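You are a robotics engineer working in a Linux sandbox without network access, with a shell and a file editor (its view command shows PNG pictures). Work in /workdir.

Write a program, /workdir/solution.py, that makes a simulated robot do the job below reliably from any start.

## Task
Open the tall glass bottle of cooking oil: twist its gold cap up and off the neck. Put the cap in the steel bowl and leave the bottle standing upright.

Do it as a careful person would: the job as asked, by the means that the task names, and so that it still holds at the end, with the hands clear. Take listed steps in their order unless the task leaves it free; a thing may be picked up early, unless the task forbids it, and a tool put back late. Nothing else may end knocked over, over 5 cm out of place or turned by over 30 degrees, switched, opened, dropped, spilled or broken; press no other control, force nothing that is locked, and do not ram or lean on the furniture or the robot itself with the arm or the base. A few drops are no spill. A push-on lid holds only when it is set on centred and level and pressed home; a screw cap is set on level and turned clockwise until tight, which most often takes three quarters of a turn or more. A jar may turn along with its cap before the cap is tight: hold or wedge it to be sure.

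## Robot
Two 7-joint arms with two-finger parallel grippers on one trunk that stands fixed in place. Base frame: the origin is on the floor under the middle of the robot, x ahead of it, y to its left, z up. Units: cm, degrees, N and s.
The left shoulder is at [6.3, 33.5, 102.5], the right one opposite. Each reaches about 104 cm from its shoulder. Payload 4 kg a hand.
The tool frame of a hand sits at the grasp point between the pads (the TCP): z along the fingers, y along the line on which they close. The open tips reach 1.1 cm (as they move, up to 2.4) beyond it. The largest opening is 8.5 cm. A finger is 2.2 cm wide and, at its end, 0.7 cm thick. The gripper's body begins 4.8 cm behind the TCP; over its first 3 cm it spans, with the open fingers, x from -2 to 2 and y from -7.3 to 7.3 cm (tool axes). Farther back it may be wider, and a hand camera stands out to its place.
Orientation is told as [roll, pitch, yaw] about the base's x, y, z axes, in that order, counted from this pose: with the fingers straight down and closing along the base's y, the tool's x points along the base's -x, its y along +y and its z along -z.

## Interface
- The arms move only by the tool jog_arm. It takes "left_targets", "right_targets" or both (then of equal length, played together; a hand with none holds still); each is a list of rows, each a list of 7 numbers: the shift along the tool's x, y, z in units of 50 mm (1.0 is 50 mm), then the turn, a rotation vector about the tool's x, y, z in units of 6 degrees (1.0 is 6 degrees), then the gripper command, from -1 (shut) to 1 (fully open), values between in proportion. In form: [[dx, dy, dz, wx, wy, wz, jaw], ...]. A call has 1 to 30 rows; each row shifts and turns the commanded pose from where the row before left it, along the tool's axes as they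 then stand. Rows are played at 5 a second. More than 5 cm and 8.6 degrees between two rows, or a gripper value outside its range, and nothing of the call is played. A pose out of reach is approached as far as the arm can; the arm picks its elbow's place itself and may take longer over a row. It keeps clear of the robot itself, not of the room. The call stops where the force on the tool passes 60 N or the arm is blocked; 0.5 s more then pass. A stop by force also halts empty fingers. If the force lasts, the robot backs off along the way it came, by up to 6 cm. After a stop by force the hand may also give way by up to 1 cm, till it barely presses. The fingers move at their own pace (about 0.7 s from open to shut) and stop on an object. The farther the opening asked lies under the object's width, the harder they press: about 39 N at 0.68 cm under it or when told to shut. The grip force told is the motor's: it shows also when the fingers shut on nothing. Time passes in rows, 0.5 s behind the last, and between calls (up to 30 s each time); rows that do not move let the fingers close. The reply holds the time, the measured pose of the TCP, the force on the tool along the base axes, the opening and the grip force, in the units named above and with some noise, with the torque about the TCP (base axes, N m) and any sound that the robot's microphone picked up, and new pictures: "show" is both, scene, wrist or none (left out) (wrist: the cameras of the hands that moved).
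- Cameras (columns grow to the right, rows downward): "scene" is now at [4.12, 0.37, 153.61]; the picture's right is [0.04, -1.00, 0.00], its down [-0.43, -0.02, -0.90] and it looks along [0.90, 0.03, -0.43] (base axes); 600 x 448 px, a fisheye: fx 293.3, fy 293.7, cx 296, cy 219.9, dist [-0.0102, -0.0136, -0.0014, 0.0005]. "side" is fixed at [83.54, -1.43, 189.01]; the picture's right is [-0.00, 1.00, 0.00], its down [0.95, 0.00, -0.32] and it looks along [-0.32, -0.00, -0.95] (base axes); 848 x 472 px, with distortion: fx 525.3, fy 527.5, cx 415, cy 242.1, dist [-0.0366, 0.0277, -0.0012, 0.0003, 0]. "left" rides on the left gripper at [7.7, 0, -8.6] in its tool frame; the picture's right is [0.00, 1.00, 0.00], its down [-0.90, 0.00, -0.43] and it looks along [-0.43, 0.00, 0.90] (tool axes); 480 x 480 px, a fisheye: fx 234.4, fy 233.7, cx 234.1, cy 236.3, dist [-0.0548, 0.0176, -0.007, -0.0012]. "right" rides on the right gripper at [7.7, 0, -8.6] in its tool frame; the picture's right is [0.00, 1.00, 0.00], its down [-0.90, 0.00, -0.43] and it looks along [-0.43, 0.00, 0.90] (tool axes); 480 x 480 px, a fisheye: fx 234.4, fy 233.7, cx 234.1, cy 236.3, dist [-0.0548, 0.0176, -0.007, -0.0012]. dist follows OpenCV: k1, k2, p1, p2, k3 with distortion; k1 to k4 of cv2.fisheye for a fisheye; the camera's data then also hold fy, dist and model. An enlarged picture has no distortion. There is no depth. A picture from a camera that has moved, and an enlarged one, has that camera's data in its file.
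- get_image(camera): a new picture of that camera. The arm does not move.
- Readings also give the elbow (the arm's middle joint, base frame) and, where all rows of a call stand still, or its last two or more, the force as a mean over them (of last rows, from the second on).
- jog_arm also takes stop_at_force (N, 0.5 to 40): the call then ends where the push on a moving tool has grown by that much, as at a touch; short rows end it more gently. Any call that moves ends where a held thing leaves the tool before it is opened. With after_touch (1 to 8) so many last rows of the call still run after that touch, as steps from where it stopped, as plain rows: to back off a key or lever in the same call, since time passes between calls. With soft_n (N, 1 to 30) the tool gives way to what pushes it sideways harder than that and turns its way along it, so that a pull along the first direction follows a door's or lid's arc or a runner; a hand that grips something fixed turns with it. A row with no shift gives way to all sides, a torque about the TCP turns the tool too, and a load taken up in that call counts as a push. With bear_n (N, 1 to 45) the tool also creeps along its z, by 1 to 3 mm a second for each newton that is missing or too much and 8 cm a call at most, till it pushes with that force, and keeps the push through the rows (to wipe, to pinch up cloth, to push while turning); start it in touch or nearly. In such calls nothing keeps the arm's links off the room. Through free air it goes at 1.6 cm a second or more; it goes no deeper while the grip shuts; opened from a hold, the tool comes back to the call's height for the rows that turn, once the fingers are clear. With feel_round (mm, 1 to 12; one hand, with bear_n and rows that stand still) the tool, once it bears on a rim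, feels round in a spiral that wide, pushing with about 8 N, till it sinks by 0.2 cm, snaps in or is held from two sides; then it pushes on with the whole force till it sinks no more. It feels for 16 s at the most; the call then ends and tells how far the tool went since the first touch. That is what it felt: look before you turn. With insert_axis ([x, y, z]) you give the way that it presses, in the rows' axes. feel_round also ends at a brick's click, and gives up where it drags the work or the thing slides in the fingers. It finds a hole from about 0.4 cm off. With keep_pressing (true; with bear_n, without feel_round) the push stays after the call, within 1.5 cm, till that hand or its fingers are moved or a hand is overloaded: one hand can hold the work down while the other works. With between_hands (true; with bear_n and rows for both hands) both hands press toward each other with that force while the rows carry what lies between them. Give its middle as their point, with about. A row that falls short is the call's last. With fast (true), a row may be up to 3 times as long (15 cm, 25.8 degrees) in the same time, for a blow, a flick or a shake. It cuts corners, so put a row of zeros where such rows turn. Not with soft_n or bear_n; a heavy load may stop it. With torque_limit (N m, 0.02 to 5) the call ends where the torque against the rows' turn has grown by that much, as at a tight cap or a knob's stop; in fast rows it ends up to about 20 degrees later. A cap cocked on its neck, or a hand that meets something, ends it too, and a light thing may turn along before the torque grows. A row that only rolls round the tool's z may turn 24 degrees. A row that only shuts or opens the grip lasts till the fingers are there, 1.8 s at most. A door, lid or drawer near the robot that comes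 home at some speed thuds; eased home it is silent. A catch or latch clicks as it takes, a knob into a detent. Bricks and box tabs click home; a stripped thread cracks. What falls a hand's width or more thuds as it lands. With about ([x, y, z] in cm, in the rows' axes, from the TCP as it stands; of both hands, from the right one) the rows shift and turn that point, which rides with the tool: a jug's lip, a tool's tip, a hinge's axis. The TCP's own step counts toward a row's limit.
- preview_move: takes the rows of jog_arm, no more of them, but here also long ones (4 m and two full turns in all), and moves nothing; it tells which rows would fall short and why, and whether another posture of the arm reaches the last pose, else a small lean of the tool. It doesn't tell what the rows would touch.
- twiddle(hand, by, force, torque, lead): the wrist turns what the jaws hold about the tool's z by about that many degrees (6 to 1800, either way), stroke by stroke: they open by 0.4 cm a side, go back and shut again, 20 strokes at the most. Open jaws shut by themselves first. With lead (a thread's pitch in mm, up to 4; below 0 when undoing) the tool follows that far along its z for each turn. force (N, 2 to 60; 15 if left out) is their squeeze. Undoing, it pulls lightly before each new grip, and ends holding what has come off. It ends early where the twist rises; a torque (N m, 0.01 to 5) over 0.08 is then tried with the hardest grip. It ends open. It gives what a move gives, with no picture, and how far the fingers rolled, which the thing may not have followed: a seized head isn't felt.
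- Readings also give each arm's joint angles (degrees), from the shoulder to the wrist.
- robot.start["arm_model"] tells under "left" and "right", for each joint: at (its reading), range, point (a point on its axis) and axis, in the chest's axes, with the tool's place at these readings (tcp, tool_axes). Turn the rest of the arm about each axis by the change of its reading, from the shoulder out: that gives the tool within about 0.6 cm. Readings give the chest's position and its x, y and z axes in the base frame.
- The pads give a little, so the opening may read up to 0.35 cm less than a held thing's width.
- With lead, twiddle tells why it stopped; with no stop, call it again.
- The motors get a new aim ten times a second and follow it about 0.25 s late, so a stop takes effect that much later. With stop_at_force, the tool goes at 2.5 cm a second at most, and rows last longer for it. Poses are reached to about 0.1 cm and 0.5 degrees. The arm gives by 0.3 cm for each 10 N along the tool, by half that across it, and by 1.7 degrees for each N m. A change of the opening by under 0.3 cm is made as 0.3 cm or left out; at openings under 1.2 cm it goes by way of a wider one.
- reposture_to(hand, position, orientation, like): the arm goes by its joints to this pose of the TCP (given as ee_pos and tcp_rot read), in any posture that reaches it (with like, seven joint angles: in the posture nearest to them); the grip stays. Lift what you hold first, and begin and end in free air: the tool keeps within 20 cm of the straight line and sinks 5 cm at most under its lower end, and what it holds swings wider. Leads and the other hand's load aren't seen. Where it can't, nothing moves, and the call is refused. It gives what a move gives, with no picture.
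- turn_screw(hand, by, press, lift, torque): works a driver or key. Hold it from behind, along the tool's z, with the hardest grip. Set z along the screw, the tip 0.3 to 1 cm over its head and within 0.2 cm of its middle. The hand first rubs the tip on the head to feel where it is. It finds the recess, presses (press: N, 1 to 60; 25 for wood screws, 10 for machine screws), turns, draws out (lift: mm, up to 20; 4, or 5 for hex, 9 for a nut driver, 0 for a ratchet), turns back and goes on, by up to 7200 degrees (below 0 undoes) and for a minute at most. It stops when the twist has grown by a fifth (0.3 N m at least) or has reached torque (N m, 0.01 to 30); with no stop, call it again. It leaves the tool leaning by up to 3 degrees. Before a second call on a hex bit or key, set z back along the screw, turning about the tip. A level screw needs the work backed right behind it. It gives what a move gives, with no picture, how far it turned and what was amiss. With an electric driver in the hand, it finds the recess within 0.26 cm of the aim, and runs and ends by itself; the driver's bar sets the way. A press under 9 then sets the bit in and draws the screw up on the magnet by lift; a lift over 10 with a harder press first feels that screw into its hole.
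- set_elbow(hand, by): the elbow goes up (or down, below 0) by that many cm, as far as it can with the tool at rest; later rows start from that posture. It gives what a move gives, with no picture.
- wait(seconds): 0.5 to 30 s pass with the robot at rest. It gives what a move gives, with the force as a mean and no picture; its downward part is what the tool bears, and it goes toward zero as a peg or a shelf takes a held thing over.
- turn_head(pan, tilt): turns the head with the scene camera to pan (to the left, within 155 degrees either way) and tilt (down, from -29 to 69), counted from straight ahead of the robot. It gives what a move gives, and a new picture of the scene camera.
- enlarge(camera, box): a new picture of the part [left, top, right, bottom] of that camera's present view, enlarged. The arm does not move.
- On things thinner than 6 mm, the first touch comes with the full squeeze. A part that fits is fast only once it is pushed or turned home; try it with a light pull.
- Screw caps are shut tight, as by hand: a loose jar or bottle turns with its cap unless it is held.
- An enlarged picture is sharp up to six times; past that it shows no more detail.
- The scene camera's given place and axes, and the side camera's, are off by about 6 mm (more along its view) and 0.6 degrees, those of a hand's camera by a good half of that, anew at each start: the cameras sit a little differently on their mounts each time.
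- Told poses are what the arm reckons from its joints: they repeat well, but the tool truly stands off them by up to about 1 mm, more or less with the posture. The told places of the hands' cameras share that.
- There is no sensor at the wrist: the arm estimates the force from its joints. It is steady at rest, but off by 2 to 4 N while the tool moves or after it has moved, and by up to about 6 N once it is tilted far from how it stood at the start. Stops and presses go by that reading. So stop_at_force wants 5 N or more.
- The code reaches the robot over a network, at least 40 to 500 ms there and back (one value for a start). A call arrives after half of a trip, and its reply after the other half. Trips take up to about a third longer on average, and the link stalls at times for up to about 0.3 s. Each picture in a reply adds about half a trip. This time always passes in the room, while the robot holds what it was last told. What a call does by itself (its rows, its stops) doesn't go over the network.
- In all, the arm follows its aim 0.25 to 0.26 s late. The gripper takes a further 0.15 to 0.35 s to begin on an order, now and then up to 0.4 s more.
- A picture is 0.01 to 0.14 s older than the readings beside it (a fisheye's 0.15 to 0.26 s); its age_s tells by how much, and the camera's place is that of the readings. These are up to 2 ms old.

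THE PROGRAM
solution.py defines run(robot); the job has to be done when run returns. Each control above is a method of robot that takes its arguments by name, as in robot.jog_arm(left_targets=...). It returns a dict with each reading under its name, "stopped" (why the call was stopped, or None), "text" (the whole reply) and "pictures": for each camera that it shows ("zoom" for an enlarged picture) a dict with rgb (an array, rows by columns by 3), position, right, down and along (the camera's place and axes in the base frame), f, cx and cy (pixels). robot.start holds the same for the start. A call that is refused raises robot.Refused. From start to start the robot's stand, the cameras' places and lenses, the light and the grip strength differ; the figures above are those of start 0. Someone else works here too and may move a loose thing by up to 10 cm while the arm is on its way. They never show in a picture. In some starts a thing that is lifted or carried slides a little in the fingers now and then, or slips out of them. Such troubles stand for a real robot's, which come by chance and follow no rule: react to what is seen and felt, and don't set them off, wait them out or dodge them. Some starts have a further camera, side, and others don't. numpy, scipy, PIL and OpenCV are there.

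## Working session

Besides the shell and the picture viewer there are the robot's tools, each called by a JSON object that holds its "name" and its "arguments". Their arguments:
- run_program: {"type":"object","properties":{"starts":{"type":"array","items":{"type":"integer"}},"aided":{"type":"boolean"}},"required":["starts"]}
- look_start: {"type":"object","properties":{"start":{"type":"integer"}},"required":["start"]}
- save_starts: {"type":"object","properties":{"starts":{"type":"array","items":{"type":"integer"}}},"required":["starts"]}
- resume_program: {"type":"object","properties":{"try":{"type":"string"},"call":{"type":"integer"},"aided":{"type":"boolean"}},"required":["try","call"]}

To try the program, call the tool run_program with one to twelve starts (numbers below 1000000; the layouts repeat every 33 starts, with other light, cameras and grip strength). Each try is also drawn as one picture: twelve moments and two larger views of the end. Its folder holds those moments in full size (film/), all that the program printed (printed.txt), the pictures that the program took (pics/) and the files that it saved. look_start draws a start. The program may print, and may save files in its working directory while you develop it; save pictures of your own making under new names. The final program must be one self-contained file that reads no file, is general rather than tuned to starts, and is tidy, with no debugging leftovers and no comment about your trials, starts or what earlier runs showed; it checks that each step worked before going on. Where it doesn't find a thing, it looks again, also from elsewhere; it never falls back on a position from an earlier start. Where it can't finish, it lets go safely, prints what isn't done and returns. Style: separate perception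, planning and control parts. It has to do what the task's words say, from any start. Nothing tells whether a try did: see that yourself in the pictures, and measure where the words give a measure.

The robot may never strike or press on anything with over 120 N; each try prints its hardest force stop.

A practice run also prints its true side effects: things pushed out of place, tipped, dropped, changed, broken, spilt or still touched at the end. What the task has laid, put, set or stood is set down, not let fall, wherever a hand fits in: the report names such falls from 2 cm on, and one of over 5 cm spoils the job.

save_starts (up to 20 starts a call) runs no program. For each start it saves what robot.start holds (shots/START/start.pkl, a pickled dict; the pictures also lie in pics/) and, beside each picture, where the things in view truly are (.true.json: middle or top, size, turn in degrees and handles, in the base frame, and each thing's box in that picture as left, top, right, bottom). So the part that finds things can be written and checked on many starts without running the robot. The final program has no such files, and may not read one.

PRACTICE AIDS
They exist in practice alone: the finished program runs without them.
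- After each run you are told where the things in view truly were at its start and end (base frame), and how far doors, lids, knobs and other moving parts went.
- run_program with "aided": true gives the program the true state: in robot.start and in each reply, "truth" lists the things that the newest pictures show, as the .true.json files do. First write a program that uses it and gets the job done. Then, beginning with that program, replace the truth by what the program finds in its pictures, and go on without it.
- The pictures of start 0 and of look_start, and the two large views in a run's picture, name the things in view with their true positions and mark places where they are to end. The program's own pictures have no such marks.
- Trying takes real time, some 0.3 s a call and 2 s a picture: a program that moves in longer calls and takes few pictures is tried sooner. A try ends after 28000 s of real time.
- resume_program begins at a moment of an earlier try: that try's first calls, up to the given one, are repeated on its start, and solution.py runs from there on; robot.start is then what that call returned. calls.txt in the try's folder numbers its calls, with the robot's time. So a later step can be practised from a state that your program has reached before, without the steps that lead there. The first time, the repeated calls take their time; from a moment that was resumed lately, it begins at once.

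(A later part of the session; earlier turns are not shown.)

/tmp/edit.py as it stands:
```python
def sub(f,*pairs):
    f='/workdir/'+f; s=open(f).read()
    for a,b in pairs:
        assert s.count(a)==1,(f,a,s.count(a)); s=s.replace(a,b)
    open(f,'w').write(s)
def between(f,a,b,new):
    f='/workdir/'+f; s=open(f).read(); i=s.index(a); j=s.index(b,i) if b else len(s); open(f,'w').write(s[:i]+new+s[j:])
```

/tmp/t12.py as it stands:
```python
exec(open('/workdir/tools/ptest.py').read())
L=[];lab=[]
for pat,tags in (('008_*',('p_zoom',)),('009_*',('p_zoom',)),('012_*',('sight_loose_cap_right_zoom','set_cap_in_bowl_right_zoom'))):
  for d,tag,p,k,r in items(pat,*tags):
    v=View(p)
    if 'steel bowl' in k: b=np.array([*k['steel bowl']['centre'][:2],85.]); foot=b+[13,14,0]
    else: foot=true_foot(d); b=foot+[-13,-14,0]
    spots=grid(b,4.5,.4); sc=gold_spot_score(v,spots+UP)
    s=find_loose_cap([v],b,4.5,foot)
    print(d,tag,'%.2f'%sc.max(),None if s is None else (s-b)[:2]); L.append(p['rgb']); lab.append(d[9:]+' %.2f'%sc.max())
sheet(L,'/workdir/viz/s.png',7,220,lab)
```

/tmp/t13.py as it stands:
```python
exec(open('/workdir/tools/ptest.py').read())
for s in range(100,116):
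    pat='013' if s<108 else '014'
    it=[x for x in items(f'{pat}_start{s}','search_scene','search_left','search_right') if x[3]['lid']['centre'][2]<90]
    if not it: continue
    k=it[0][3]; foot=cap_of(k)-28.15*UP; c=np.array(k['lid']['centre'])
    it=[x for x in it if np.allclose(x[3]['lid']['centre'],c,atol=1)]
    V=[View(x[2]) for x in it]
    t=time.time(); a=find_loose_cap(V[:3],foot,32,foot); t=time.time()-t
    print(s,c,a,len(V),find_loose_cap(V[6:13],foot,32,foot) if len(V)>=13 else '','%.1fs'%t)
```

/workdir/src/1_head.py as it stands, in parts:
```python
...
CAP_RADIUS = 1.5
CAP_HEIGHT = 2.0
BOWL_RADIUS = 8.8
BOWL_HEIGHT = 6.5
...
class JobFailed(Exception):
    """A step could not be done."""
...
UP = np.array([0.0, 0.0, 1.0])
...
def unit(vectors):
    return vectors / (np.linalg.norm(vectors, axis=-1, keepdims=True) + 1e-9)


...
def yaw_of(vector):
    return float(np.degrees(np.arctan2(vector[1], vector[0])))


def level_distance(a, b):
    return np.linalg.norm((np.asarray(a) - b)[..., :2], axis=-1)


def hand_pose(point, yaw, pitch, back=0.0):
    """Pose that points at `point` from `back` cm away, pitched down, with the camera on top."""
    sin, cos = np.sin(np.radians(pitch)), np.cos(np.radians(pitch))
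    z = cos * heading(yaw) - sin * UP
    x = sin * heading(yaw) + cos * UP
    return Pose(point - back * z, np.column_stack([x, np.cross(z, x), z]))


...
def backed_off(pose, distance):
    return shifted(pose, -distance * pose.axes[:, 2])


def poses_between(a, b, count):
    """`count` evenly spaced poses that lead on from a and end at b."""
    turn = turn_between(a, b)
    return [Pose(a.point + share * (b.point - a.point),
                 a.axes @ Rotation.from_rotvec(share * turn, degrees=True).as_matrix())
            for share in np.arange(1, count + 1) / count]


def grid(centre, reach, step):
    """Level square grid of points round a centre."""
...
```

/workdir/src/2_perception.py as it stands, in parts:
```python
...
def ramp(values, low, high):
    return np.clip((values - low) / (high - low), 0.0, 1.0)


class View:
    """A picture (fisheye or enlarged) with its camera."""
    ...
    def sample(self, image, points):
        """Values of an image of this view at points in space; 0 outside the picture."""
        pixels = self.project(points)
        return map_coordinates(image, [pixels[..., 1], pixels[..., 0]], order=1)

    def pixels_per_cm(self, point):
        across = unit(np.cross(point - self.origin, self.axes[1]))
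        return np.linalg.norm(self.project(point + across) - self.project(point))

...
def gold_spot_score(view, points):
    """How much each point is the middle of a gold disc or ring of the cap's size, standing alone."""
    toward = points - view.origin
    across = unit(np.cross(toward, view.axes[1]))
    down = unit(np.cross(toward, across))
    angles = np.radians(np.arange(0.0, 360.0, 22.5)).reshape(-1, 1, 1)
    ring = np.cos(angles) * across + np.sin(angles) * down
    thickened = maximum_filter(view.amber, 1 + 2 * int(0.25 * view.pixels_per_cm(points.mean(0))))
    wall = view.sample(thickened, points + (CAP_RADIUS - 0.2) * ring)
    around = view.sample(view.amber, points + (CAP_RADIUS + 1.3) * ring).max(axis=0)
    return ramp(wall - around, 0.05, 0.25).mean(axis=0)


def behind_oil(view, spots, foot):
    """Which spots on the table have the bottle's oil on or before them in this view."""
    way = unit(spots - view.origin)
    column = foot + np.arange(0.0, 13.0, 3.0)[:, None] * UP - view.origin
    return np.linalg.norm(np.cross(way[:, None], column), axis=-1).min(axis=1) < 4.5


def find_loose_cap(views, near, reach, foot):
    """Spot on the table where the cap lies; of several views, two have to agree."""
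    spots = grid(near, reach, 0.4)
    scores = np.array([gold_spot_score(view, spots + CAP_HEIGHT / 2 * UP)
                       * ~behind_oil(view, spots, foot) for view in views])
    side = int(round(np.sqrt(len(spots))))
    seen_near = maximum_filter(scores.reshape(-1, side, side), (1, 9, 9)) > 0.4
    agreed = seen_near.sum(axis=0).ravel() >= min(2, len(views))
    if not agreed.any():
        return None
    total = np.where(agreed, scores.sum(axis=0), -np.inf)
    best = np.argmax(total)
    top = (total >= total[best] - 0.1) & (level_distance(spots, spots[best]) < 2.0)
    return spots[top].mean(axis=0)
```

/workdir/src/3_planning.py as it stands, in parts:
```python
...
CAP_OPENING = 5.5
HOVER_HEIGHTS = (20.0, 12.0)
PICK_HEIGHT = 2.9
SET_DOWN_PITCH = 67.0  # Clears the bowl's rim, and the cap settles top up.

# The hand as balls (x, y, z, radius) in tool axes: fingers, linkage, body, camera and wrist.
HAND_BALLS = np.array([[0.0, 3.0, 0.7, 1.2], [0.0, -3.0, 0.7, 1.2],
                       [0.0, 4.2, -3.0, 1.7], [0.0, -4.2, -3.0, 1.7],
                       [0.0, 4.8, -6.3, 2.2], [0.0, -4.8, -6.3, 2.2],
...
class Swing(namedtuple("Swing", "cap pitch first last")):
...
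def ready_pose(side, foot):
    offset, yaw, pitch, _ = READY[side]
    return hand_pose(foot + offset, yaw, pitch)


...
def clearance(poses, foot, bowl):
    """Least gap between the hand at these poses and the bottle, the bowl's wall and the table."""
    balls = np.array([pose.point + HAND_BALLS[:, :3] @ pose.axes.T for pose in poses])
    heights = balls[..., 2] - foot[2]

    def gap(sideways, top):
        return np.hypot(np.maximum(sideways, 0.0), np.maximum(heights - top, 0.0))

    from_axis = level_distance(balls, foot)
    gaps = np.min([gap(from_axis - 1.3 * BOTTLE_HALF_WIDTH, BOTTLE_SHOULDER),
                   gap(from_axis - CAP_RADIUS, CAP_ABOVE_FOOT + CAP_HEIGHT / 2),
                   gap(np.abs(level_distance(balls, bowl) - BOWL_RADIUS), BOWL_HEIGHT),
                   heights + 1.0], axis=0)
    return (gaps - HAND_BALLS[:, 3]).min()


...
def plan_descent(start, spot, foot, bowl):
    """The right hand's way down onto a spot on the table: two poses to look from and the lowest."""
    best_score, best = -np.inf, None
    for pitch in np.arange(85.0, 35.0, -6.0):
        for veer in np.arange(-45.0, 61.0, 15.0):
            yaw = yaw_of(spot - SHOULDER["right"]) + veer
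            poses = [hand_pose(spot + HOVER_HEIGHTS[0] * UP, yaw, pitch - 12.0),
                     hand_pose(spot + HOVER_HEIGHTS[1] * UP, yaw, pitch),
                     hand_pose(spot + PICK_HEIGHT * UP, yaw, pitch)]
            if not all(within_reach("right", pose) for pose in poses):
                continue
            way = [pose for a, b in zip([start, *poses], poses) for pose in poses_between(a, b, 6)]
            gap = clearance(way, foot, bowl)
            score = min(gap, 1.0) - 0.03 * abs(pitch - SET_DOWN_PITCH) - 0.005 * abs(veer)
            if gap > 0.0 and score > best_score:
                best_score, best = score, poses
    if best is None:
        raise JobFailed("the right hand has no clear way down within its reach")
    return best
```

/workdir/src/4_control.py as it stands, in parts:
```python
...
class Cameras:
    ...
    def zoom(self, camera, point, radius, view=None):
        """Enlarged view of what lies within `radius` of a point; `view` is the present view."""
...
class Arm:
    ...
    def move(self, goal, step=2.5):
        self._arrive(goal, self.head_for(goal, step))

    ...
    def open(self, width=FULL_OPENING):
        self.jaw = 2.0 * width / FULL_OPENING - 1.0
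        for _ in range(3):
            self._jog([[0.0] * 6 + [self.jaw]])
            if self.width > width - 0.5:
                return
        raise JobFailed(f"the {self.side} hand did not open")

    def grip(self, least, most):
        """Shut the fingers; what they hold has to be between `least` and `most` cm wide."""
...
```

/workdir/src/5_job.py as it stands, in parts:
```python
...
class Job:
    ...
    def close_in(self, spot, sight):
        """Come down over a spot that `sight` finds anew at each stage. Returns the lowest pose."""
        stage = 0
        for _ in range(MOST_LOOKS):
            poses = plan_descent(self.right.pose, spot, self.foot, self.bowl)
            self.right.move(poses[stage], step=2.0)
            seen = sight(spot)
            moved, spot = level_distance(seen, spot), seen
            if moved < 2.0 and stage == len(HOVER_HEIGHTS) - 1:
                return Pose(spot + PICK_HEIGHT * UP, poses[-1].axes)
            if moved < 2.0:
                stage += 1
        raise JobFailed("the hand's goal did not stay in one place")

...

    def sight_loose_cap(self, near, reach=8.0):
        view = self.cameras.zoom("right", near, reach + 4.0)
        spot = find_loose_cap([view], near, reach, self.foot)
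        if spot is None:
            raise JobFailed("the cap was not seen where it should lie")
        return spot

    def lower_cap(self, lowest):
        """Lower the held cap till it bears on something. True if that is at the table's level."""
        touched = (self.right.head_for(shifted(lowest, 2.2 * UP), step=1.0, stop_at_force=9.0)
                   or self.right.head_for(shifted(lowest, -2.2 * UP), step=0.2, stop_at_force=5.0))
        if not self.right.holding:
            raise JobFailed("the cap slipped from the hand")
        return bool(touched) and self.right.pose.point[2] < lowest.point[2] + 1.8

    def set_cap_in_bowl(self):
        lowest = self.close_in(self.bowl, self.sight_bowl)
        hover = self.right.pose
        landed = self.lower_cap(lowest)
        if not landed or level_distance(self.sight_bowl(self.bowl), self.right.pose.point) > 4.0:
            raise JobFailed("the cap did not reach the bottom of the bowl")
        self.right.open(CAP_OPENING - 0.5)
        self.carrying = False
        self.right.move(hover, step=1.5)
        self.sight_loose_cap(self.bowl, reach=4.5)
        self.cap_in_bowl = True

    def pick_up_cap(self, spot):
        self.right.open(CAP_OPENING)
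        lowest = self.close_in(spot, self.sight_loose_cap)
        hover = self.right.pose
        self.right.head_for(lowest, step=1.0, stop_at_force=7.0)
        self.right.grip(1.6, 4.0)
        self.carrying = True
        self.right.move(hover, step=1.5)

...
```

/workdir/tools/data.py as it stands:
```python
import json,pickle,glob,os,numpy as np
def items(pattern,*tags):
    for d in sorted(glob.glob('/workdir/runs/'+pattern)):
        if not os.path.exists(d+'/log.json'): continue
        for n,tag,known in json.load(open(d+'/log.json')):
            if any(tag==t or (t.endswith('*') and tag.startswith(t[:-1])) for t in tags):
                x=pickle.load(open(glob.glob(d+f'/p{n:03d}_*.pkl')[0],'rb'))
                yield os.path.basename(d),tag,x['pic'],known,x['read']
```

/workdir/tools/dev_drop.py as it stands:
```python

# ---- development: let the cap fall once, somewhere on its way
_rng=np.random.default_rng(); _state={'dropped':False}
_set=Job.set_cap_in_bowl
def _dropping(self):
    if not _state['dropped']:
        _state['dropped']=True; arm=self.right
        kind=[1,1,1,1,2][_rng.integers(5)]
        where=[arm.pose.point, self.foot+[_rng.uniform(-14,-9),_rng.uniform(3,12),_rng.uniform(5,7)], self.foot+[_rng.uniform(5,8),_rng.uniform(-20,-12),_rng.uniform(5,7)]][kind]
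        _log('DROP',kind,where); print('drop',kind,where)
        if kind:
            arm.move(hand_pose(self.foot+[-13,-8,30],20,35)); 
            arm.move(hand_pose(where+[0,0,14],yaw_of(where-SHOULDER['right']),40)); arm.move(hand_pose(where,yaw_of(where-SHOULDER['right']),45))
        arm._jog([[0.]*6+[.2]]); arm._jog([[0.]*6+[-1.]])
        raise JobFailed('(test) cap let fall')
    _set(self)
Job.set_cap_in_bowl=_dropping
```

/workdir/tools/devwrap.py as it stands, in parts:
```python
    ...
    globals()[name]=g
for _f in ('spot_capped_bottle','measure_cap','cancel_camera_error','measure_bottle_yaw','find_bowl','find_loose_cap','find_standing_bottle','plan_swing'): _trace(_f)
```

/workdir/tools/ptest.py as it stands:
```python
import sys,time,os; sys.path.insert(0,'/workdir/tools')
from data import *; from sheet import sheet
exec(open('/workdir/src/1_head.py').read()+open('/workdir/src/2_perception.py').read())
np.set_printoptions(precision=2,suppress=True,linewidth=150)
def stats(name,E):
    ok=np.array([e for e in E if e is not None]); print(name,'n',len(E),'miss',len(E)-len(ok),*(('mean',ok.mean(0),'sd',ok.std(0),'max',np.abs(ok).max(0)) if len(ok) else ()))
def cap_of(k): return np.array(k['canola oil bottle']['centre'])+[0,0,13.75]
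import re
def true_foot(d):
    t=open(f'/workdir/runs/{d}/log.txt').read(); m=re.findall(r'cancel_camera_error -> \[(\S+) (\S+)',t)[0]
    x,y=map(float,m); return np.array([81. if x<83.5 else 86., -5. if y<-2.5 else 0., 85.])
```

View /workdir/viz/s.png

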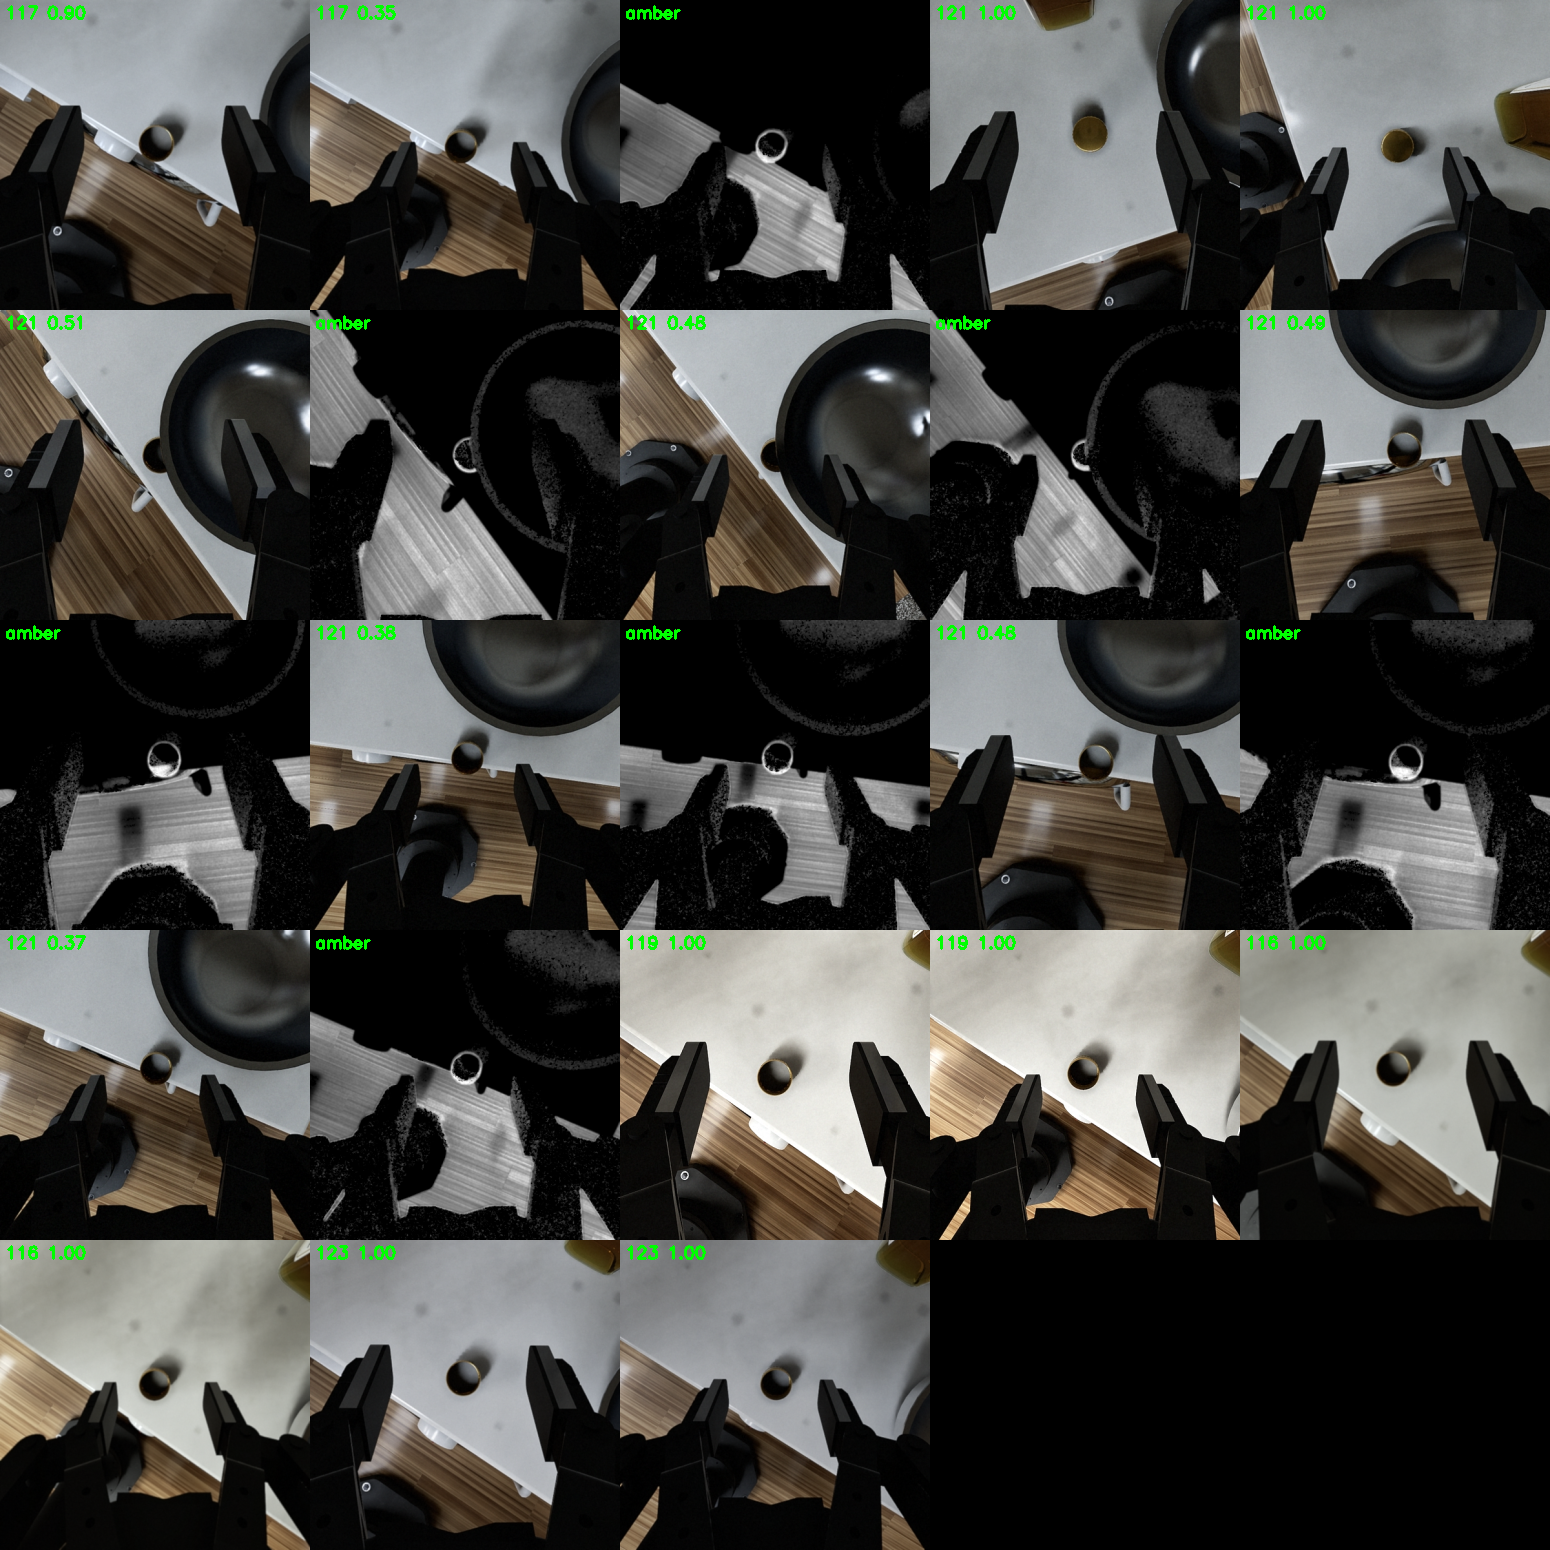

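```bash
cd /workdir && cp -r src /tmp/src_before_015 && python3 - <<'E'
exec(open('/tmp/edit.py').read())
between('src/2_perception.py','def find_loose_cap','','''def peak_of(spots, scores):
    """Middle of the best spot and those of its neighbours that score about as well."""
    best = np.argmax(scores)
    top = (scores >= scores[best] - 0.1) & (level_distance(spots, spots[best]) < 2.0)
    return spots[top].mean(axis=0)


def loose_cap_score(view, spots, foot):
    return gold_spot_score(view, spots + CAP_HEIGHT / 2 * UP) * ~behind_oil(view, spots, foot)


def find_loose_cap(views, near, reach, foot):
    """Spot on the table where the cap lies; two views have to agree on it."""
    spots = grid(near, reach, 0.4)
    scores = np.array([loose_cap_score(view, spots, foot) for view in views])
    side = int(round(np.sqrt(len(spots))))
    seen_near = maximum_filter(scores.reshape(-1, side, side), (1, 9, 9)) > 0.4
    agreed = seen_near.sum(axis=0).ravel() >= 2
    return peak_of(spots[agreed], scores.sum(axis=0)[agreed]) if agreed.any() else None


def confirm_loose_cap(view, near, foot):
    """Spot where the cap lies, from a close view of where it was seen or put."""
    spots = grid(near, 4.5, 0.2)
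    scores = loose_cap_score(view, spots, foot)
    return peak_of(spots, scores) if scores.max() > 0.28 else None


''')
between('src/5_job.py','    def sight_loose_cap','    def lower_cap','''    def sight_loose_cap(self, near):
        spot = confirm_loose_cap(self.cameras.zoom("right", near, 9.0), near, self.foot)
        if spot is None:
            raise JobFailed("the cap was not seen where it should lie")
        return spot

''')
sub('src/5_job.py',('self.sight_loose_cap(self.bowl, reach=4.5)','self.sight_loose_cap(self.bowl)'),
('''        self.right.grip(1.6, 4.0)
        self.carrying = True
''','''        self.right.grip(1.6, 3.6)
        self.right.move(backed_off(self.right.pose, 1.5), step=0.5)
        self.right.grip(1.6, 3.6)
        self.carrying = True
'''),
('if moved < 2.0 and stage == len(HOVER_HEIGHTS) - 1:','if moved < 2.0 and stage == len(poses) - 2:'))
sub('src/3_planning.py',
('HOVER_HEIGHTS = (20.0, 12.0)\n','HOVER_HEIGHT = 20.0\nPICK_STANDOFF = 9.5\n'),
('''fingers, linkage, body, camera and wrist.
HAND_BALLS = np.array([[0.0, 3.0, 0.7, 1.2], [0.0, -3.0, 0.7, 1.2],
''','''fingers, linkage, body, camera and wrist.
HAND_BALLS = np.array([[0.0, 3.0, 0.7, 1.2], [0.0, 0.0, 0.0, 1.5], [0.0, -3.0, 0.7, 1.2],
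'''),
('''    from_axis = level_distance(balls, foot)
''','''    from_axis = level_distance(balls, foot)
    flare = np.linspace(0.0, 1.0, 20)
    to_bowl = np.hypot(level_distance(balls, bowl)[..., None] - BOWL_RADIUS * flare,
                       heights[..., None] - BOWL_HEIGHT * flare ** 3)
'''),
('''                   gap(np.abs(level_distance(balls, bowl) - BOWL_RADIUS), BOWL_HEIGHT),
''','''                   to_bowl.min(axis=-1),
'''),
('''            poses = [hand_pose(spot + HOVER_HEIGHTS[0] * UP, yaw, pitch - 12.0),
                     hand_pose(spot + HOVER_HEIGHTS[1] * UP, yaw, pitch),
                     hand_pose(spot + PICK_HEIGHT * UP, yaw, pitch)]
''','''            lowest = hand_pose(spot + PICK_HEIGHT * UP, yaw, pitch)
            poses = [hand_pose(spot + HOVER_HEIGHT * UP, yaw, pitch - 12.0),
                     backed_off(lowest, PICK_STANDOFF), lowest]
'''),
('''            score = min(gap, 1.0) - 0.03 * abs(pitch - SET_DOWN_PITCH) - 0.005 * abs(veer)
''','''            score = (min(gap, 1.0) - 0.03 * abs(pitch - SET_DOWN_PITCH) - 0.005 * abs(veer)
                     - 0.002 * abs(yaw - yaw_of(start.axes[:, 2])))
'''),
('poses_between(a, b, 6)]','poses_between(a, b, 8)]'))
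sub('tools/devwrap.py',("'find_loose_cap',","'find_loose_cap','confirm_loose_cap',"))
E
cat > /tmp/t15.py <<'E'
exec(open('/workdir/tools/ptest.py').read()+open('/workdir/src/3_planning.py').read())
foot=np.array([86.,0,85]); bowl=foot+[-13,-14,0]; start=ready_pose('right',foot)
t=time.time()
for x in range(106,60,-3):
    row=''
    for y in range(27,-31,-3):
        s=np.array([x,y,85.])
        try: p=plan_descent(start,s,foot,bowl)[-1].axes[:,2]; row+='%4.0f/%2.0f'%(yaw_of(p),np.degrees(-np.arcsin(p[2])))
        except JobFailed: row+='   --  '
    print(x,row)
print(time.time()-t)
for f in (foot,foot+[-5,0,0],foot+[-5,-5,0]):
  b=f+[-13,-14,0]; P=plan_descent(hand_pose(b+32*UP,61,25),b,f,b); print([(p.point-b,round(yaw_of(p.axes[:,2])),np.degrees(-np.arcsin(p.axes[2,2])).round()) for p in P],clearance(P[-1:],f,b))
for s in (117,121,119,116,123):
  for d,tag,p,k,r in list(items(f'015_start{s}','sight_loose_cap_right_zoom'))[:8]:
    c=np.array(k['lid']['centre']); c[2]=85; o=confirm_loose_cap(View(p),c+[1,1,0],cap_of(k)-28.15*UP); print(s,None if o is None else (o-c)[:2],end=' ')
E
python3 /tmp/t15.py
```

```text
106    --     --     --     --     --     --     --     --     --     --     --     --     --     --     --     --     --     --     --     --  
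103    --     --     --     --     --     --     --     --     --     --     --     --     --     --     --     --     --     --     --     --  
100    --     --     --     --     --     --     --     --     --     --     --     --     --    13/37  11/37   9/37   8/37   6/37   4/37   2/43
97    --     --     --     --     --     --     --     --     --     --     --     --    30/37  13/43  12/43  10/43   8/43   6/49   4/49   2/49
94    --     --     --     --     --     --     --     --     --     --     --     --    46/37  14/49  12/49  10/49   8/49   6/55   4/55   2/55
91    --     --     --     --     --     --     --     --     --     --     --     --     --    44/49  27/55  25/55   8/55   6/61   4/61   2/61
88    --     --     --     --    31/37  14/37   --     --     --     --     --     --     --    15/61  13/61  11/61   9/61   7/61   5/67   2/67
85    --     --    35/37  33/37  32/43  15/43   --     --     --     --     --     --    17/61  15/67  -2/67 -19/67 -21/67  -8/67   5/67   3/67
82    --    37/37  36/43  34/43  33/49  31/55  14/55   --     --     --     --     --     --     --     --     --     --   -38/67  35/67   3/67
79   40/37  38/43  37/49  35/49  34/55  32/55  30/61  14/61  -3/49 -20/49   --     --     --     --     --     --     --    67/37  50/67   3/67
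76   41/43  40/49  38/49  36/55  35/61  33/61  31/67  30/67  28/67  56/67   --     --     --     --     --     --     --    68/49  50/67   3/67
73   42/49  41/55  39/55  38/61  36/61  34/67  33/67  31/67  29/67  72/73   --     --     --    78/67  16/67   --     --    68/55  51/67   3/67
70   44/55  42/55  41/61  39/67  37/67  36/67  34/67  32/67  30/67 -17/67 -19/37   --     --     --    16/67   --     --    68/67  36/67   3/67
67   45/55  43/61  42/67  40/67  39/67  37/67  35/67  33/67  31/67  14/67 -18/67 -21/49   --     --     --     --    42/61  39/67   6/67   3/67
64   46/61  45/67  43/67  42/67  40/67  38/67  36/67  34/67  32/67  30/67  13/67 -20/67 -22/67 -10/61  18/61  15/67  12/67   9/67   6/67   3/67
61   48/67  46/67  45/67  43/67  42/67  40/67  38/67  36/67  34/67  31/67  29/67  27/67  24/67  21/67  19/67  16/67  13/67  10/67   7/67   4/67
8.260950088500977
[(array([ 0.,  0., 20.]), 16, np.float64(55.0)), (array([-3.56, -1.04, 11.64]), 16, np.float64(67.0)), (array([0. , 0. , 2.9]), 16, np.float64(67.0))] 0.7011772876378166
[(array([ 0.,  0., 20.]), 18, np.float64(55.0)), (array([-3.54, -1.12, 11.64]), 18, np.float64(67.0)), (array([0. , 0. , 2.9]), 18, np.float64(67.0))] 0.7011772876378157
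[(array([ 0.,  0., 20.]), 13, np.float64(55.0)), (array([-3.61, -0.85, 11.64]), 13, np.float64(67.0)), (array([0. , 0. , 2.9]), 13, np.float64(67.0))] 0.7011772876378155
117 [0.43 0.07] 117 [2.12 1.19] 117 [0.4 0. ] 117 [-0.33  0.03] 117 [0.41 0.04] 117 [-0.33  0.01] 117 [0.43 0.07] 117 [-0.45  0.  ] 121 [-0.07  0.01] 121 [-0.12 -0.42] 121 [-0.2  -0.05] 121 [ 0.19 -0.33] 121 [-0.92 -0.1 ] 121 [-0.47 -0.04] 121 [-0.7  -0.28] 121 [-0.46 -0.2 ] 119 [ 0.4 -0.3] 119 [ 0.24 -0.32] 119 [ 0.3  -0.33] 119 [ 0.06 -0.22] 119 [ 0.17 -0.17] 116 [ 0.21 -0.31] 116 [ 0.06 -0.31] 116 [ 0.1  -0.29] 123 [0.05 0.31] 123 [-0.04  0.24] 123 [0.12 0.49] 
```

```bash
cd /workdir && cat > /tmp/t16.py <<'E'
exec(open('/workdir/tools/ptest.py').read())
def mk(step,ra,thick,q):
  def new(view, points):
    toward = points - view.origin
    across = unit(np.cross(toward, view.axes[1]))
    down = unit(np.cross(toward, across))
    angles = np.radians(np.arange(0.0, 360.0, step)).reshape(-1, 1, 1)
    ring = np.cos(angles) * across + np.sin(angles) * down
    th = maximum_filter(view.amber, 1 + 2 * int(0.25 * view.pixels_per_cm(points.mean(0))))
    wall = view.sample(th, points + 1.3 * ring)
    around = view.sample(th if thick else view.amber, points + ra * ring)
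    a=ramp(wall - around.max(0), 0.05, 0.25).mean(axis=0)
    b=ramp(wall - np.median(around,axis=0), 0.05, 0.25).mean(axis=0)**2
    return (1-q)*a+q*b
  return new
F=[mk(22.5,2.8,0,0),mk(22.5,2.8,1,0),mk(15,2.6,0,0),mk(22.5,2.8,0,.3),mk(22.5,2.8,1,.3)]
for pat in ('014_*','015_*'):
  n={}
  for d,tag,p,k,r in items(pat,'sight_loose_cap_right_zoom'):
    c=np.array(k['lid']['centre']); v=View(p); key=(d,tuple(c.round())); n[key]=n.get(key,0)+1
    if n[key]>2 or level_distance(r['right_ee_pos'],c)>3: continue
    spots=grid(np.array([c[0],c[1],85.]),6,.2); near=level_distance(spots,c)<1.2; far=level_distance(spots,c)>1.8
    print(d[9:],c,' | '.join('%.2f/%.2f'%(sc[near].max(),sc[far].max()) for sc in (f(v,spots+UP) for f in F)))
E
python3 /tmp/t16.py
```

```text
108 [64.6 -6.2 86. ] 1.00/0.39 | 0.99/0.29 | 1.00/0.29 | 1.00/0.32 | 1.00/0.23
110 [ 76.9 -23.8  86.6] 1.00/0.38 | 1.00/0.02 | 1.00/0.09 | 1.00/0.35 | 1.00/0.21
110 [ 76.9 -23.8  86.6] 1.00/0.62 | 1.00/0.03 | 1.00/0.14 | 1.00/0.57 | 1.00/0.15
110 [ 69.2 -13.   87. ] 0.66/0.26 | 0.52/0.02 | 0.65/0.13 | 0.76/0.30 | 0.67/0.26
111 [61.2 -3.2 86. ] 1.00/0.33 | 0.95/0.22 | 0.98/0.31 | 1.00/0.33 | 0.97/0.23
115 [64.9  3.6 86. ] 1.00/0.38 | 0.99/0.26 | 1.00/0.32 | 1.00/0.33 | 0.99/0.29
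115 [64.9  3.6 86. ] 1.00/0.38 | 1.00/0.28 | 1.00/0.29 | 1.00/0.37 | 1.00/0.32
116 [61.9  6.2 86. ] 1.00/0.31 | 1.00/0.22 | 1.00/0.29 | 1.00/0.26 | 1.00/0.19
116 [61.9  6.2 86. ] 1.00/0.31 | 1.00/0.19 | 1.00/0.27 | 1.00/0.49 | 1.00/0.38
116 [ 67.8 -14.9  86.4] 0.97/0.54 | 0.89/0.15 | 0.92/0.53 | 0.98/0.50 | 0.92/0.17
117 [63.5 -0.2 86. ] 0.96/0.35 | 0.58/0.15 | 0.98/0.27 | 0.96/0.40 | 0.64/0.19
117 [63.5 -0.2 86. ] 0.35/0.31 | 0.23/0.09 | 0.35/0.25 | 0.51/0.48 | 0.39/0.31
118 [ 80.8 -20.4  86. ] 1.00/0.39 | 1.00/0.25 | 1.00/0.30 | 1.00/0.32 | 1.00/0.20
118 [ 80.8 -20.4  86. ] 1.00/0.40 | 1.00/0.31 | 1.00/0.32 | 1.00/0.33 | 1.00/0.24
118 [ 68.3 -14.   86.4] 0.98/0.64 | 0.85/0.18 | 0.81/0.71 | 0.99/0.65 | 0.90/0.30
119 [66.2  6.6 86. ] 1.00/0.31 | 1.00/0.26 | 1.00/0.29 | 1.00/0.27 | 1.00/0.22
119 [66.2  6.6 86. ] 1.00/0.31 | 1.00/0.17 | 1.00/0.29 | 1.00/0.37 | 1.00/0.30
119 [71.6  0.7 86. ] 1.00/0.43 | 0.99/0.29 | 1.00/0.30 | 1.00/0.36 | 0.99/0.23
119 [71.6  0.7 86. ] 1.00/0.38 | 0.99/0.29 | 0.99/0.29 | 1.00/0.32 | 0.99/0.23
119 [ 72.9 -13.7  86.4] 0.95/0.51 | 0.77/0.14 | 0.92/0.53 | 0.96/0.59 | 0.83/0.27
120 [ 85.4 -19.4  86. ] 1.00/0.01 | 1.00/0.00 | 1.00/0.00 | 1.00/0.08 | 1.00/0.08
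120 [ 85.4 -19.4  86. ] 1.00/0.09 | 1.00/0.01 | 1.00/0.07 | 1.00/0.08 | 1.00/0.08
120 [ 68.2 -14.4  86.4] 1.00/0.35 | 1.00/0.09 | 1.00/0.23 | 1.00/0.40 | 1.00/0.27
121 [72.5  0.9 86. ] 1.00/0.08 | 1.00/0.01 | 1.00/0.08 | 1.00/0.08 | 1.00/0.08
121 [72.5  0.9 86. ] 1.00/0.05 | 1.00/0.02 | 1.00/0.05 | 1.00/0.10 | 1.00/0.08
121 [ 64.7 -10.2  86. ] 0.75/0.32 | 0.40/0.18 | 0.67/0.26 | 0.70/0.39 | 0.41/0.26
121 [ 64.7 -10.2  86. ] 0.50/0.36 | 0.30/0.18 | 0.58/0.23 | 0.49/0.37 | 0.30/0.20
121 [63.  -9.3 86. ] 0.55/0.43 | 0.21/0.18 | 0.44/0.36 | 0.58/0.59 | 0.36/0.21
121 [63.  -9.3 86. ] 0.43/0.30 | 0.26/0.13 | 0.49/0.22 | 0.53/0.39 | 0.43/0.22
121 [ 75.5 -12.9  86.4] 0.98/0.53 | 0.79/0.21 | 0.88/0.54 | 0.99/0.56 | 0.80/0.29
122 [63.1  6.8 86. ] 1.00/0.31 | 1.00/0.25 | 1.00/0.31 | 1.00/0.25 | 1.00/0.20
122 [63.1  6.8 86. ] 1.00/0.34 | 1.00/0.30 | 1.00/0.29 | 1.00/0.28 | 1.00/0.24
122 [ 67.7 -14.7  86.4] 0.97/0.56 | 0.87/0.14 | 0.94/0.55 | 0.98/0.54 | 0.91/0.30
123 [67.2  4.5 86. ] 1.00/0.39 | 1.00/0.25 | 1.00/0.32 | 1.00/0.34 | 1.00/0.20
123 [67.2  4.5 86. ] 1.00/0.35 | 1.00/0.31 | 1.00/0.29 | 1.00/0.33 | 1.00/0.25
123 [ 71.9 -14.1  86.4] 1.00/0.43 | 0.90/0.13 | 0.94/0.43 | 1.00/0.37 | 0.91/0.19
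```

```bash
cd /workdir && python3 - <<'E'
exec(open('/tmp/edit.py').read())
sub('src/2_perception.py',('360.0, 22.5)).reshape','360.0, 15.0)).reshape'),('(CAP_RADIUS + 1.3)','(CAP_RADIUS + 1.15)'),
('How much each point is the middle of a gold disc or ring of the cap\'s size, standing alone.','How much each point is the middle of a lone gold disc or ring of the cap\'s size.'))
E
sed -i 's/range(100,116)/range(100,124)/; s/pat=.013. if s<108 else .014./pat="013" if s<108 else "014" if s<116 else "015"/' /tmp/t13.py; python3 /tmp/t13.py
sed -i 's/s=find_loose_cap(\[v\],b,4.5,foot)/s=confirm_loose_cap(v,b,foot)/' /tmp/t12.py; python3 /tmp/t12.py | awk '{printf "%s ",$3}'; tools/build.sh tools/devwrap.py tools/dev_drop.py
```

```text
100 [110.4  -0.8  86. ] [111.1  -1.   85. ] 39 [111.1  -1.   85. ] 0.7s
101 [64.8 -1.6 86. ] [64.8 -1.7 85. ] 9  0.6s
102 [62.  -3.6 86.6] [62.6 -3.4 85. ] 39 [62.6 -3.4 85. ] 0.6s
103 [106.8  -2.2  87. ] None 39 [55.03  3.27 85.  ] 0.6s
104 [ 76.8 -16.9  86. ] None 39 None 0.6s
105 [108.6 -14.3  87.7] [113.  -14.7  85. ] 39 [113.  -14.7  85. ] 0.6s
106 [ 80.1 -22.   86. ] None 39 [54.7  3.2 85. ] 0.5s
107 [ 84.7 -15.3  86. ] [ 85.  -14.9  85. ] 39 [ 85.  -14.9  85. ] 0.6s
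108 [64.6 -6.2 86. ] [65. -6. 85.] 51 [64.87 -5.93 85.  ] 0.6s
109 [65.6 -0.2 86. ] [65.6  0.5 85. ] 55 [65.6  0.5 85. ] 0.6s
110 [ 76.9 -23.8  86.6] [ 79.  -24.2  85. ] 9  0.6s
111 [61.2 -3.2 86. ] [62.1 -3.6 85. ] 39 [62.1 -3.6 85. ] 0.6s
112 [ 73.2 -13.2  86.4] [ 73.4 -12.6  85. ] 12  0.6s
113 [ 68.9 -13.3  86.4] [ 69.3 -13.1  85. ] 12  0.6s
114 [ 69.1 -19.1  86.4] [ 69.   -18.56  85.  ] 12  0.6s
115 [64.9  3.6 86. ] [65.73  4.07 85.  ] 51 [65.8  4.2 85. ] 0.6s
116 [61.9  6.2 86. ] [61.9  6.  85. ] 9  0.6s
117 [63.5 -0.2 86. ] [63.87  0.47 85.  ] 39 [63.8  0.6 85. ] 0.6s
118 [ 80.8 -20.4  86. ] [ 81.  -20.8  85. ] 9  0.6s
119 [66.2  6.6 86. ] [67.2  6.8 85. ] 9  0.6s
120 [ 85.4 -19.4  86. ] [ 85.3 -19.   85. ] 9  0.6s
121 [72.5  0.9 86. ] [72.3  1.2 85. ] 9  0.6s
122 [63.1  6.8 86. ] [63.4  6.5 85. ] 9  0.6s
123 [67.2  4.5 86. ] [67.1  4.9 85. ] 9  0.5s
1.00 1.00 1.00 1.00 1.00 1.00 1.00 0.40 1.00 1.00 1.00 1.00 1.00 1.00 1.00 1.00 0.36 1.00 1.00 0.67 1.00 1.00 1.00 1.00 1.00 1.00 1.00 1.00 974 solution.py
```

{"name": "run_program", "arguments": {"starts": [117,119,121,124,125,126,127,128], "aided": true}}

```text
start 117: the program ran to its end; ended at 173 s after 107 calls; force stops 0; side effects: none; picture: runs/016_start117/film.png
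truly, at the start (base frame, cm): canola oil bottle middle [86.0, 0.0, 99.4], turned 180.0 degrees
truly, at the end (base frame, cm): canola oil bottle middle [86.0, -0.2, 99.4], turned 180.0 degrees; washing machine program dial middle [60.6, 3.5, 77.6], turned to -0.0 degrees (shut 0.0, open 315.0); washing machine soap drawer middle [69.7, 21.5, 77.0], slid to 0.0 (shut 0.0, open 20.0); steel bowl middle [73.0, -14.0, 88.2], turned -180.0 degrees; lid middle [73.2, -13.9, 86.4], turned 145.0 degrees
truly, parts that move: washing machine program dial turns from 0 (shut) to 315 (open) degrees: -0 at the start, -0 to -0 on the way, -0 at the end; washing machine soap drawer slides from 0 (shut) to 200 (open) mm: 0 at the start, 0 to 0 on the way, 0 at the end; washing machine stop cock turns from 0 (shut) to 90 (open) degrees: 90 at the start, 90 to 90 on the way, 90 at the end; tumble dryer start button slides from 0 (shut) to 2 (open) mm: -0 at the start, -0 to -0 on the way, -0 at the end; washing machine door turns from 0 (shut) to 130 (open) degrees: 0 at the start, 0 to 0 on the way, 0 at the end
drop 1 [74.01 6.35 90.92]
Setback: (test) cap let fall.
Done: the cap lies in the bowl and the open bottle stands upright.

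start 119: the program ran to its end; ended at 176 s after 136 calls; force stops 0; side effects: none; picture: runs/016_start119/film.png
truly, at the start (base frame, cm): canola oil bottle middle [86.0, 0.0, 99.4], turned 180.0 degrees
truly, at the end (base frame, cm): canola oil bottle middle [86.0, 0.2, 99.4], turned -179.0 degrees; washing machine program dial middle [60.6, 3.5, 77.6], turned to -0.0 degrees (shut 0.0, open 315.0); washing machine soap drawer middle [69.7, 21.5, 77.0], slid to 0.0 (shut 0.0, open 20.0); steel bowl middle [73.0, -14.0, 88.2], turned 180.0 degrees
truly, parts that move: washing machine program dial turns from 0 (shut) to 315 (open) degrees: -0 at the start, -0 to -0 on the way, -0 at the end; washing machine soap drawer slides from 0 (shut) to 200 (open) mm: 0 at the start, 0 to 0 on the way, 0 at the end; washing machine stop cock turns from 0 (shut) to 90 (open) degrees: 90 at the start, 90 to 90 on the way, 90 at the end
drop 2 [90.76 -12.03 91.22]
Setback: (test) cap let fall.
Setback: the right hand has no clear way down within its reach.
Setback: the right hand has no clear way down within its reach.
Setback: the right hand has no clear way down within its reach.
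Setback: the right hand has no clear way down within its reach.
Not done: putting the cap in the bowl.

start 121: the program ran to its end; ended at 196 s after 108 calls; force stops 0; side effects: none; picture: runs/016_start121/film.png
truly, at the start (base frame, cm): canola oil bottle middle [86.0, 0.0, 99.4], turned 180.0 degrees
truly, at the end (base frame, cm): canola oil bottle middle [86.0, -0.1, 99.4], turned 179.0 degrees; washing machine program dial middle [60.6, 3.5, 77.6], turned to -0.0 degrees (shut 0.0, open 315.0); washing machine soap drawer middle [69.7, 21.5, 77.0], slid to 0.0 (shut 0.0, open 20.0); steel bowl middle [73.0, -14.0, 88.2], turned 180.0 degrees; lid middle [72.7, -14.1, 86.4], turned 68.0 degrees
truly, parts that move: washing machine program dial turns from 0 (shut) to 315 (open) degrees: -0 at the start, -0 to -0 on the way, -0 at the end; washing machine soap drawer slides from 0 (shut) to 200 (open) mm: 0 at the start, 0 to 0 on the way, 0 at the end; washing machine stop cock turns from 0 (shut) to 90 (open) degrees: 90 at the start, 90 to 90 on the way, 90 at the end
drop 2 [91.82 -17.99 91.11]
Setback: (test) cap let fall.
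Done: the cap lies in the bowl and the open bottle stands upright.

start 124: the program ran to its end; ended at 163 s after 107 calls; force stops 0; side effects: none; picture: runs/016_start124/film.png
truly, at the start (base frame, cm): canola oil bottle middle [81.0, 0.0, 99.4], turned 180.0 degrees
truly, at the end (base frame, cm): canola oil bottle middle [81.0, 0.0, 99.4], turned -180.0 degrees; washing machine program dial middle [55.6, 3.5, 77.6], turned to -0.0 degrees (shut 0.0, open 315.0); washing machine soap drawer middle [64.7, 21.5, 77.0], slid to 0.0 (shut 0.0, open 20.0); steel bowl middle [68.0, -14.0, 88.2], turned 180.0 degrees; lid middle [68.1, -13.7, 86.4], turned 144.0 degrees
truly, parts that move: washing machine program dial turns from 0 (shut) to 315 (open) degrees: -0 at the start, -0 to -0 on the way, -0 at the end; washing machine soap drawer slides from 0 (shut) to 200 (open) mm: 0 at the start, 0 to 0 on the way, 0 at the end; washing machine stop cock turns from 0 (shut) to 90 (open) degrees: 90 at the start, 90 to 90 on the way, 90 at the end
drop 2 [87.34 -15.61 91.17]
Setback: (test) cap let fall.
Done: the cap lies in the bowl and the open bottle stands upright.

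start 125: the program ran to its end; ended at 172 s after 108 calls; force stops 0; side effects: none; picture: runs/016_start125/film.png
truly, at the start (base frame, cm): canola oil bottle middle [81.0, 0.0, 99.4], turned 180.0 degrees
truly, at the end (base frame, cm): canola oil bottle middle [81.2, 0.6, 99.4], turned -178.0 degrees; washing machine program dial middle [55.6, 3.5, 77.6], turned to -0.0 degrees (shut 0.0, open 315.0); washing machine soap drawer middle [64.7, 21.5, 77.0], slid to 0.0 (shut 0.0, open 20.0); steel bowl middle [68.0, -14.0, 88.2], turned 180.0 degrees; lid middle [67.2, -13.7, 86.4], turned 76.0 degrees
truly, parts that move: washing machine program dial turns from 0 (shut) to 315 (open) degrees: -0 at the start, -0 to -0 on the way, -0 at the end; washing machine soap drawer slides from 0 (shut) to 200 (open) mm: 0 at the start, 0 to 0 on the way, 0 at the end; washing machine stop cock turns from 0 (shut) to 90 (open) degrees: 90 at the start, 90 to 90 on the way, 90 at the end
drop 1 [69.36 8.01 92.20]
Setback: (test) cap let fall.
Done: the cap lies in the bowl and the open bottle stands upright.

start 126: the program ran to its end; ended at 186 s after 109 calls; force stops 0; side effects: none; picture: runs/016_start126/film.png
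truly, at the start (base frame, cm): canola oil bottle middle [81.0, 0.0, 99.4], turned 180.0 degrees
truly, at the end (base frame, cm): canola oil bottle middle [81.1, 0.0, 99.4], turned -180.0 degrees; washing machine program dial middle [55.6, 3.5, 77.6], turned to -0.0 degrees (shut 0.0, open 315.0); washing machine soap drawer middle [64.7, 21.5, 77.0], slid to 0.0 (shut 0.0, open 20.0); steel bowl middle [67.8, -14.0, 88.2], turned -180.0 degrees; lid middle [68.7, -14.1, 86.4], turned 170.0 degrees
truly, parts that move: washing machine program dial turns from 0 (shut) to 315 (open) degrees: -0 at the start, -0 to -0 on the way, -0 at the end; washing machine soap drawer slides from 0 (shut) to 200 (open) mm: 0 at the start, 0 to 0 on the way, 0 at the end; washing machine stop cock turns from 0 (shut) to 90 (open) degrees: 90 at the start, 90 to 90 on the way, 90 at the end
drop 2 [86.41 -12.42 91.22]
Setback: (test) cap let fall.
Done: the cap lies in the bowl and the open bottle stands upright.

start 127: the program ran to its end; ended at 210 s after 107 calls; force stops 0; side effects: none; picture: runs/016_start127/film.png
truly, at the start (base frame, cm): canola oil bottle middle [81.0, 0.0, 99.4], turned 180.0 degrees
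truly, at the end (base frame, cm): canola oil bottle middle [81.1, -0.3, 99.4], turned 179.0 degrees; washing machine program dial middle [55.6, 3.5, 77.6], turned to -0.0 degrees (shut 0.0, open 315.0); washing machine soap drawer middle [64.7, 21.5, 77.0], slid to 0.0 (shut 0.0, open 20.0); steel bowl middle [68.0, -14.0, 88.2], turned 180.0 degrees; lid middle [68.4, -14.3, 86.4], turned 162.0 degrees
truly, parts that move: washing machine program dial turns from 0 (shut) to 315 (open) degrees: -0 at the start, -0 to -0 on the way, -0 at the end; washing machine soap drawer slides from 0 (shut) to 200 (open) mm: 0 at the start, 0 to 0 on the way, 0 at the end; washing machine start button slides from 0 (shut) to 2 (open) mm: -0 at the start, -0 to -0 on the way, -0 at the end; washing machine stop cock turns from 0 (shut) to 90 (open) degrees: 90 at the start, 90 to 90 on the way, 90 at the end; tumble dryer start button slides from 0 (shut) to 2 (open) mm: -0 at the start, -0 to -0 on the way, -0 at the end; washing machine door turns from 0 (shut) to 130 (open) degrees: 0 at the start, 0 to 0 on the way, 0 at the end
drop 1 [69.88 8.83 90.45]
Setback: (test) cap let fall.
Done: the cap lies in the bowl and the open bottle stands upright.

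start 128: the program ran to its end; ended at 169 s after 108 calls; force stops 0; side effects: none; picture: runs/016_start128/film.png
truly, at the start (base frame, cm): canola oil bottle middle [81.0, 0.0, 99.4], turned 180.0 degrees
truly, at the end (base frame, cm): canola oil bottle middle [81.1, -0.3, 99.4], turned 179.0 degrees; washing machine program dial middle [55.6, 3.5, 77.6], turned to -0.0 degrees (shut 0.0, open 315.0); washing machine soap drawer middle [64.7, 21.5, 77.0], slid to 0.0 (shut 0.0, open 20.0); steel bowl middle [68.0, -14.0, 88.2], turned 180.0 degrees; lid middle [68.4, -14.3, 86.4], turned -138.0 degrees
truly, parts that move: washing machine program dial turns from 0 (shut) to 315 (open) degrees: -0 at the start, -0 to -0 on the way, -0 at the end; washing machine soap drawer slides from 0 (shut) to 200 (open) mm: 0 at the start, 0 to 0 on the way, 0 at the end; washing machine stop cock turns from 0 (shut) to 90 (open) degrees: 90 at the start, 90 to 90 on the way, 90 at the end; washing machine door turns from 0 (shut) to 130 (open) degrees: 0 at the start, 0 to 0 on the way, 0 at the end
drop 1 [67.87 5.08 90.21]
Setback: (test) cap let fall.
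Done: the cap lies in the bowl and the open bottle stands upright.
```

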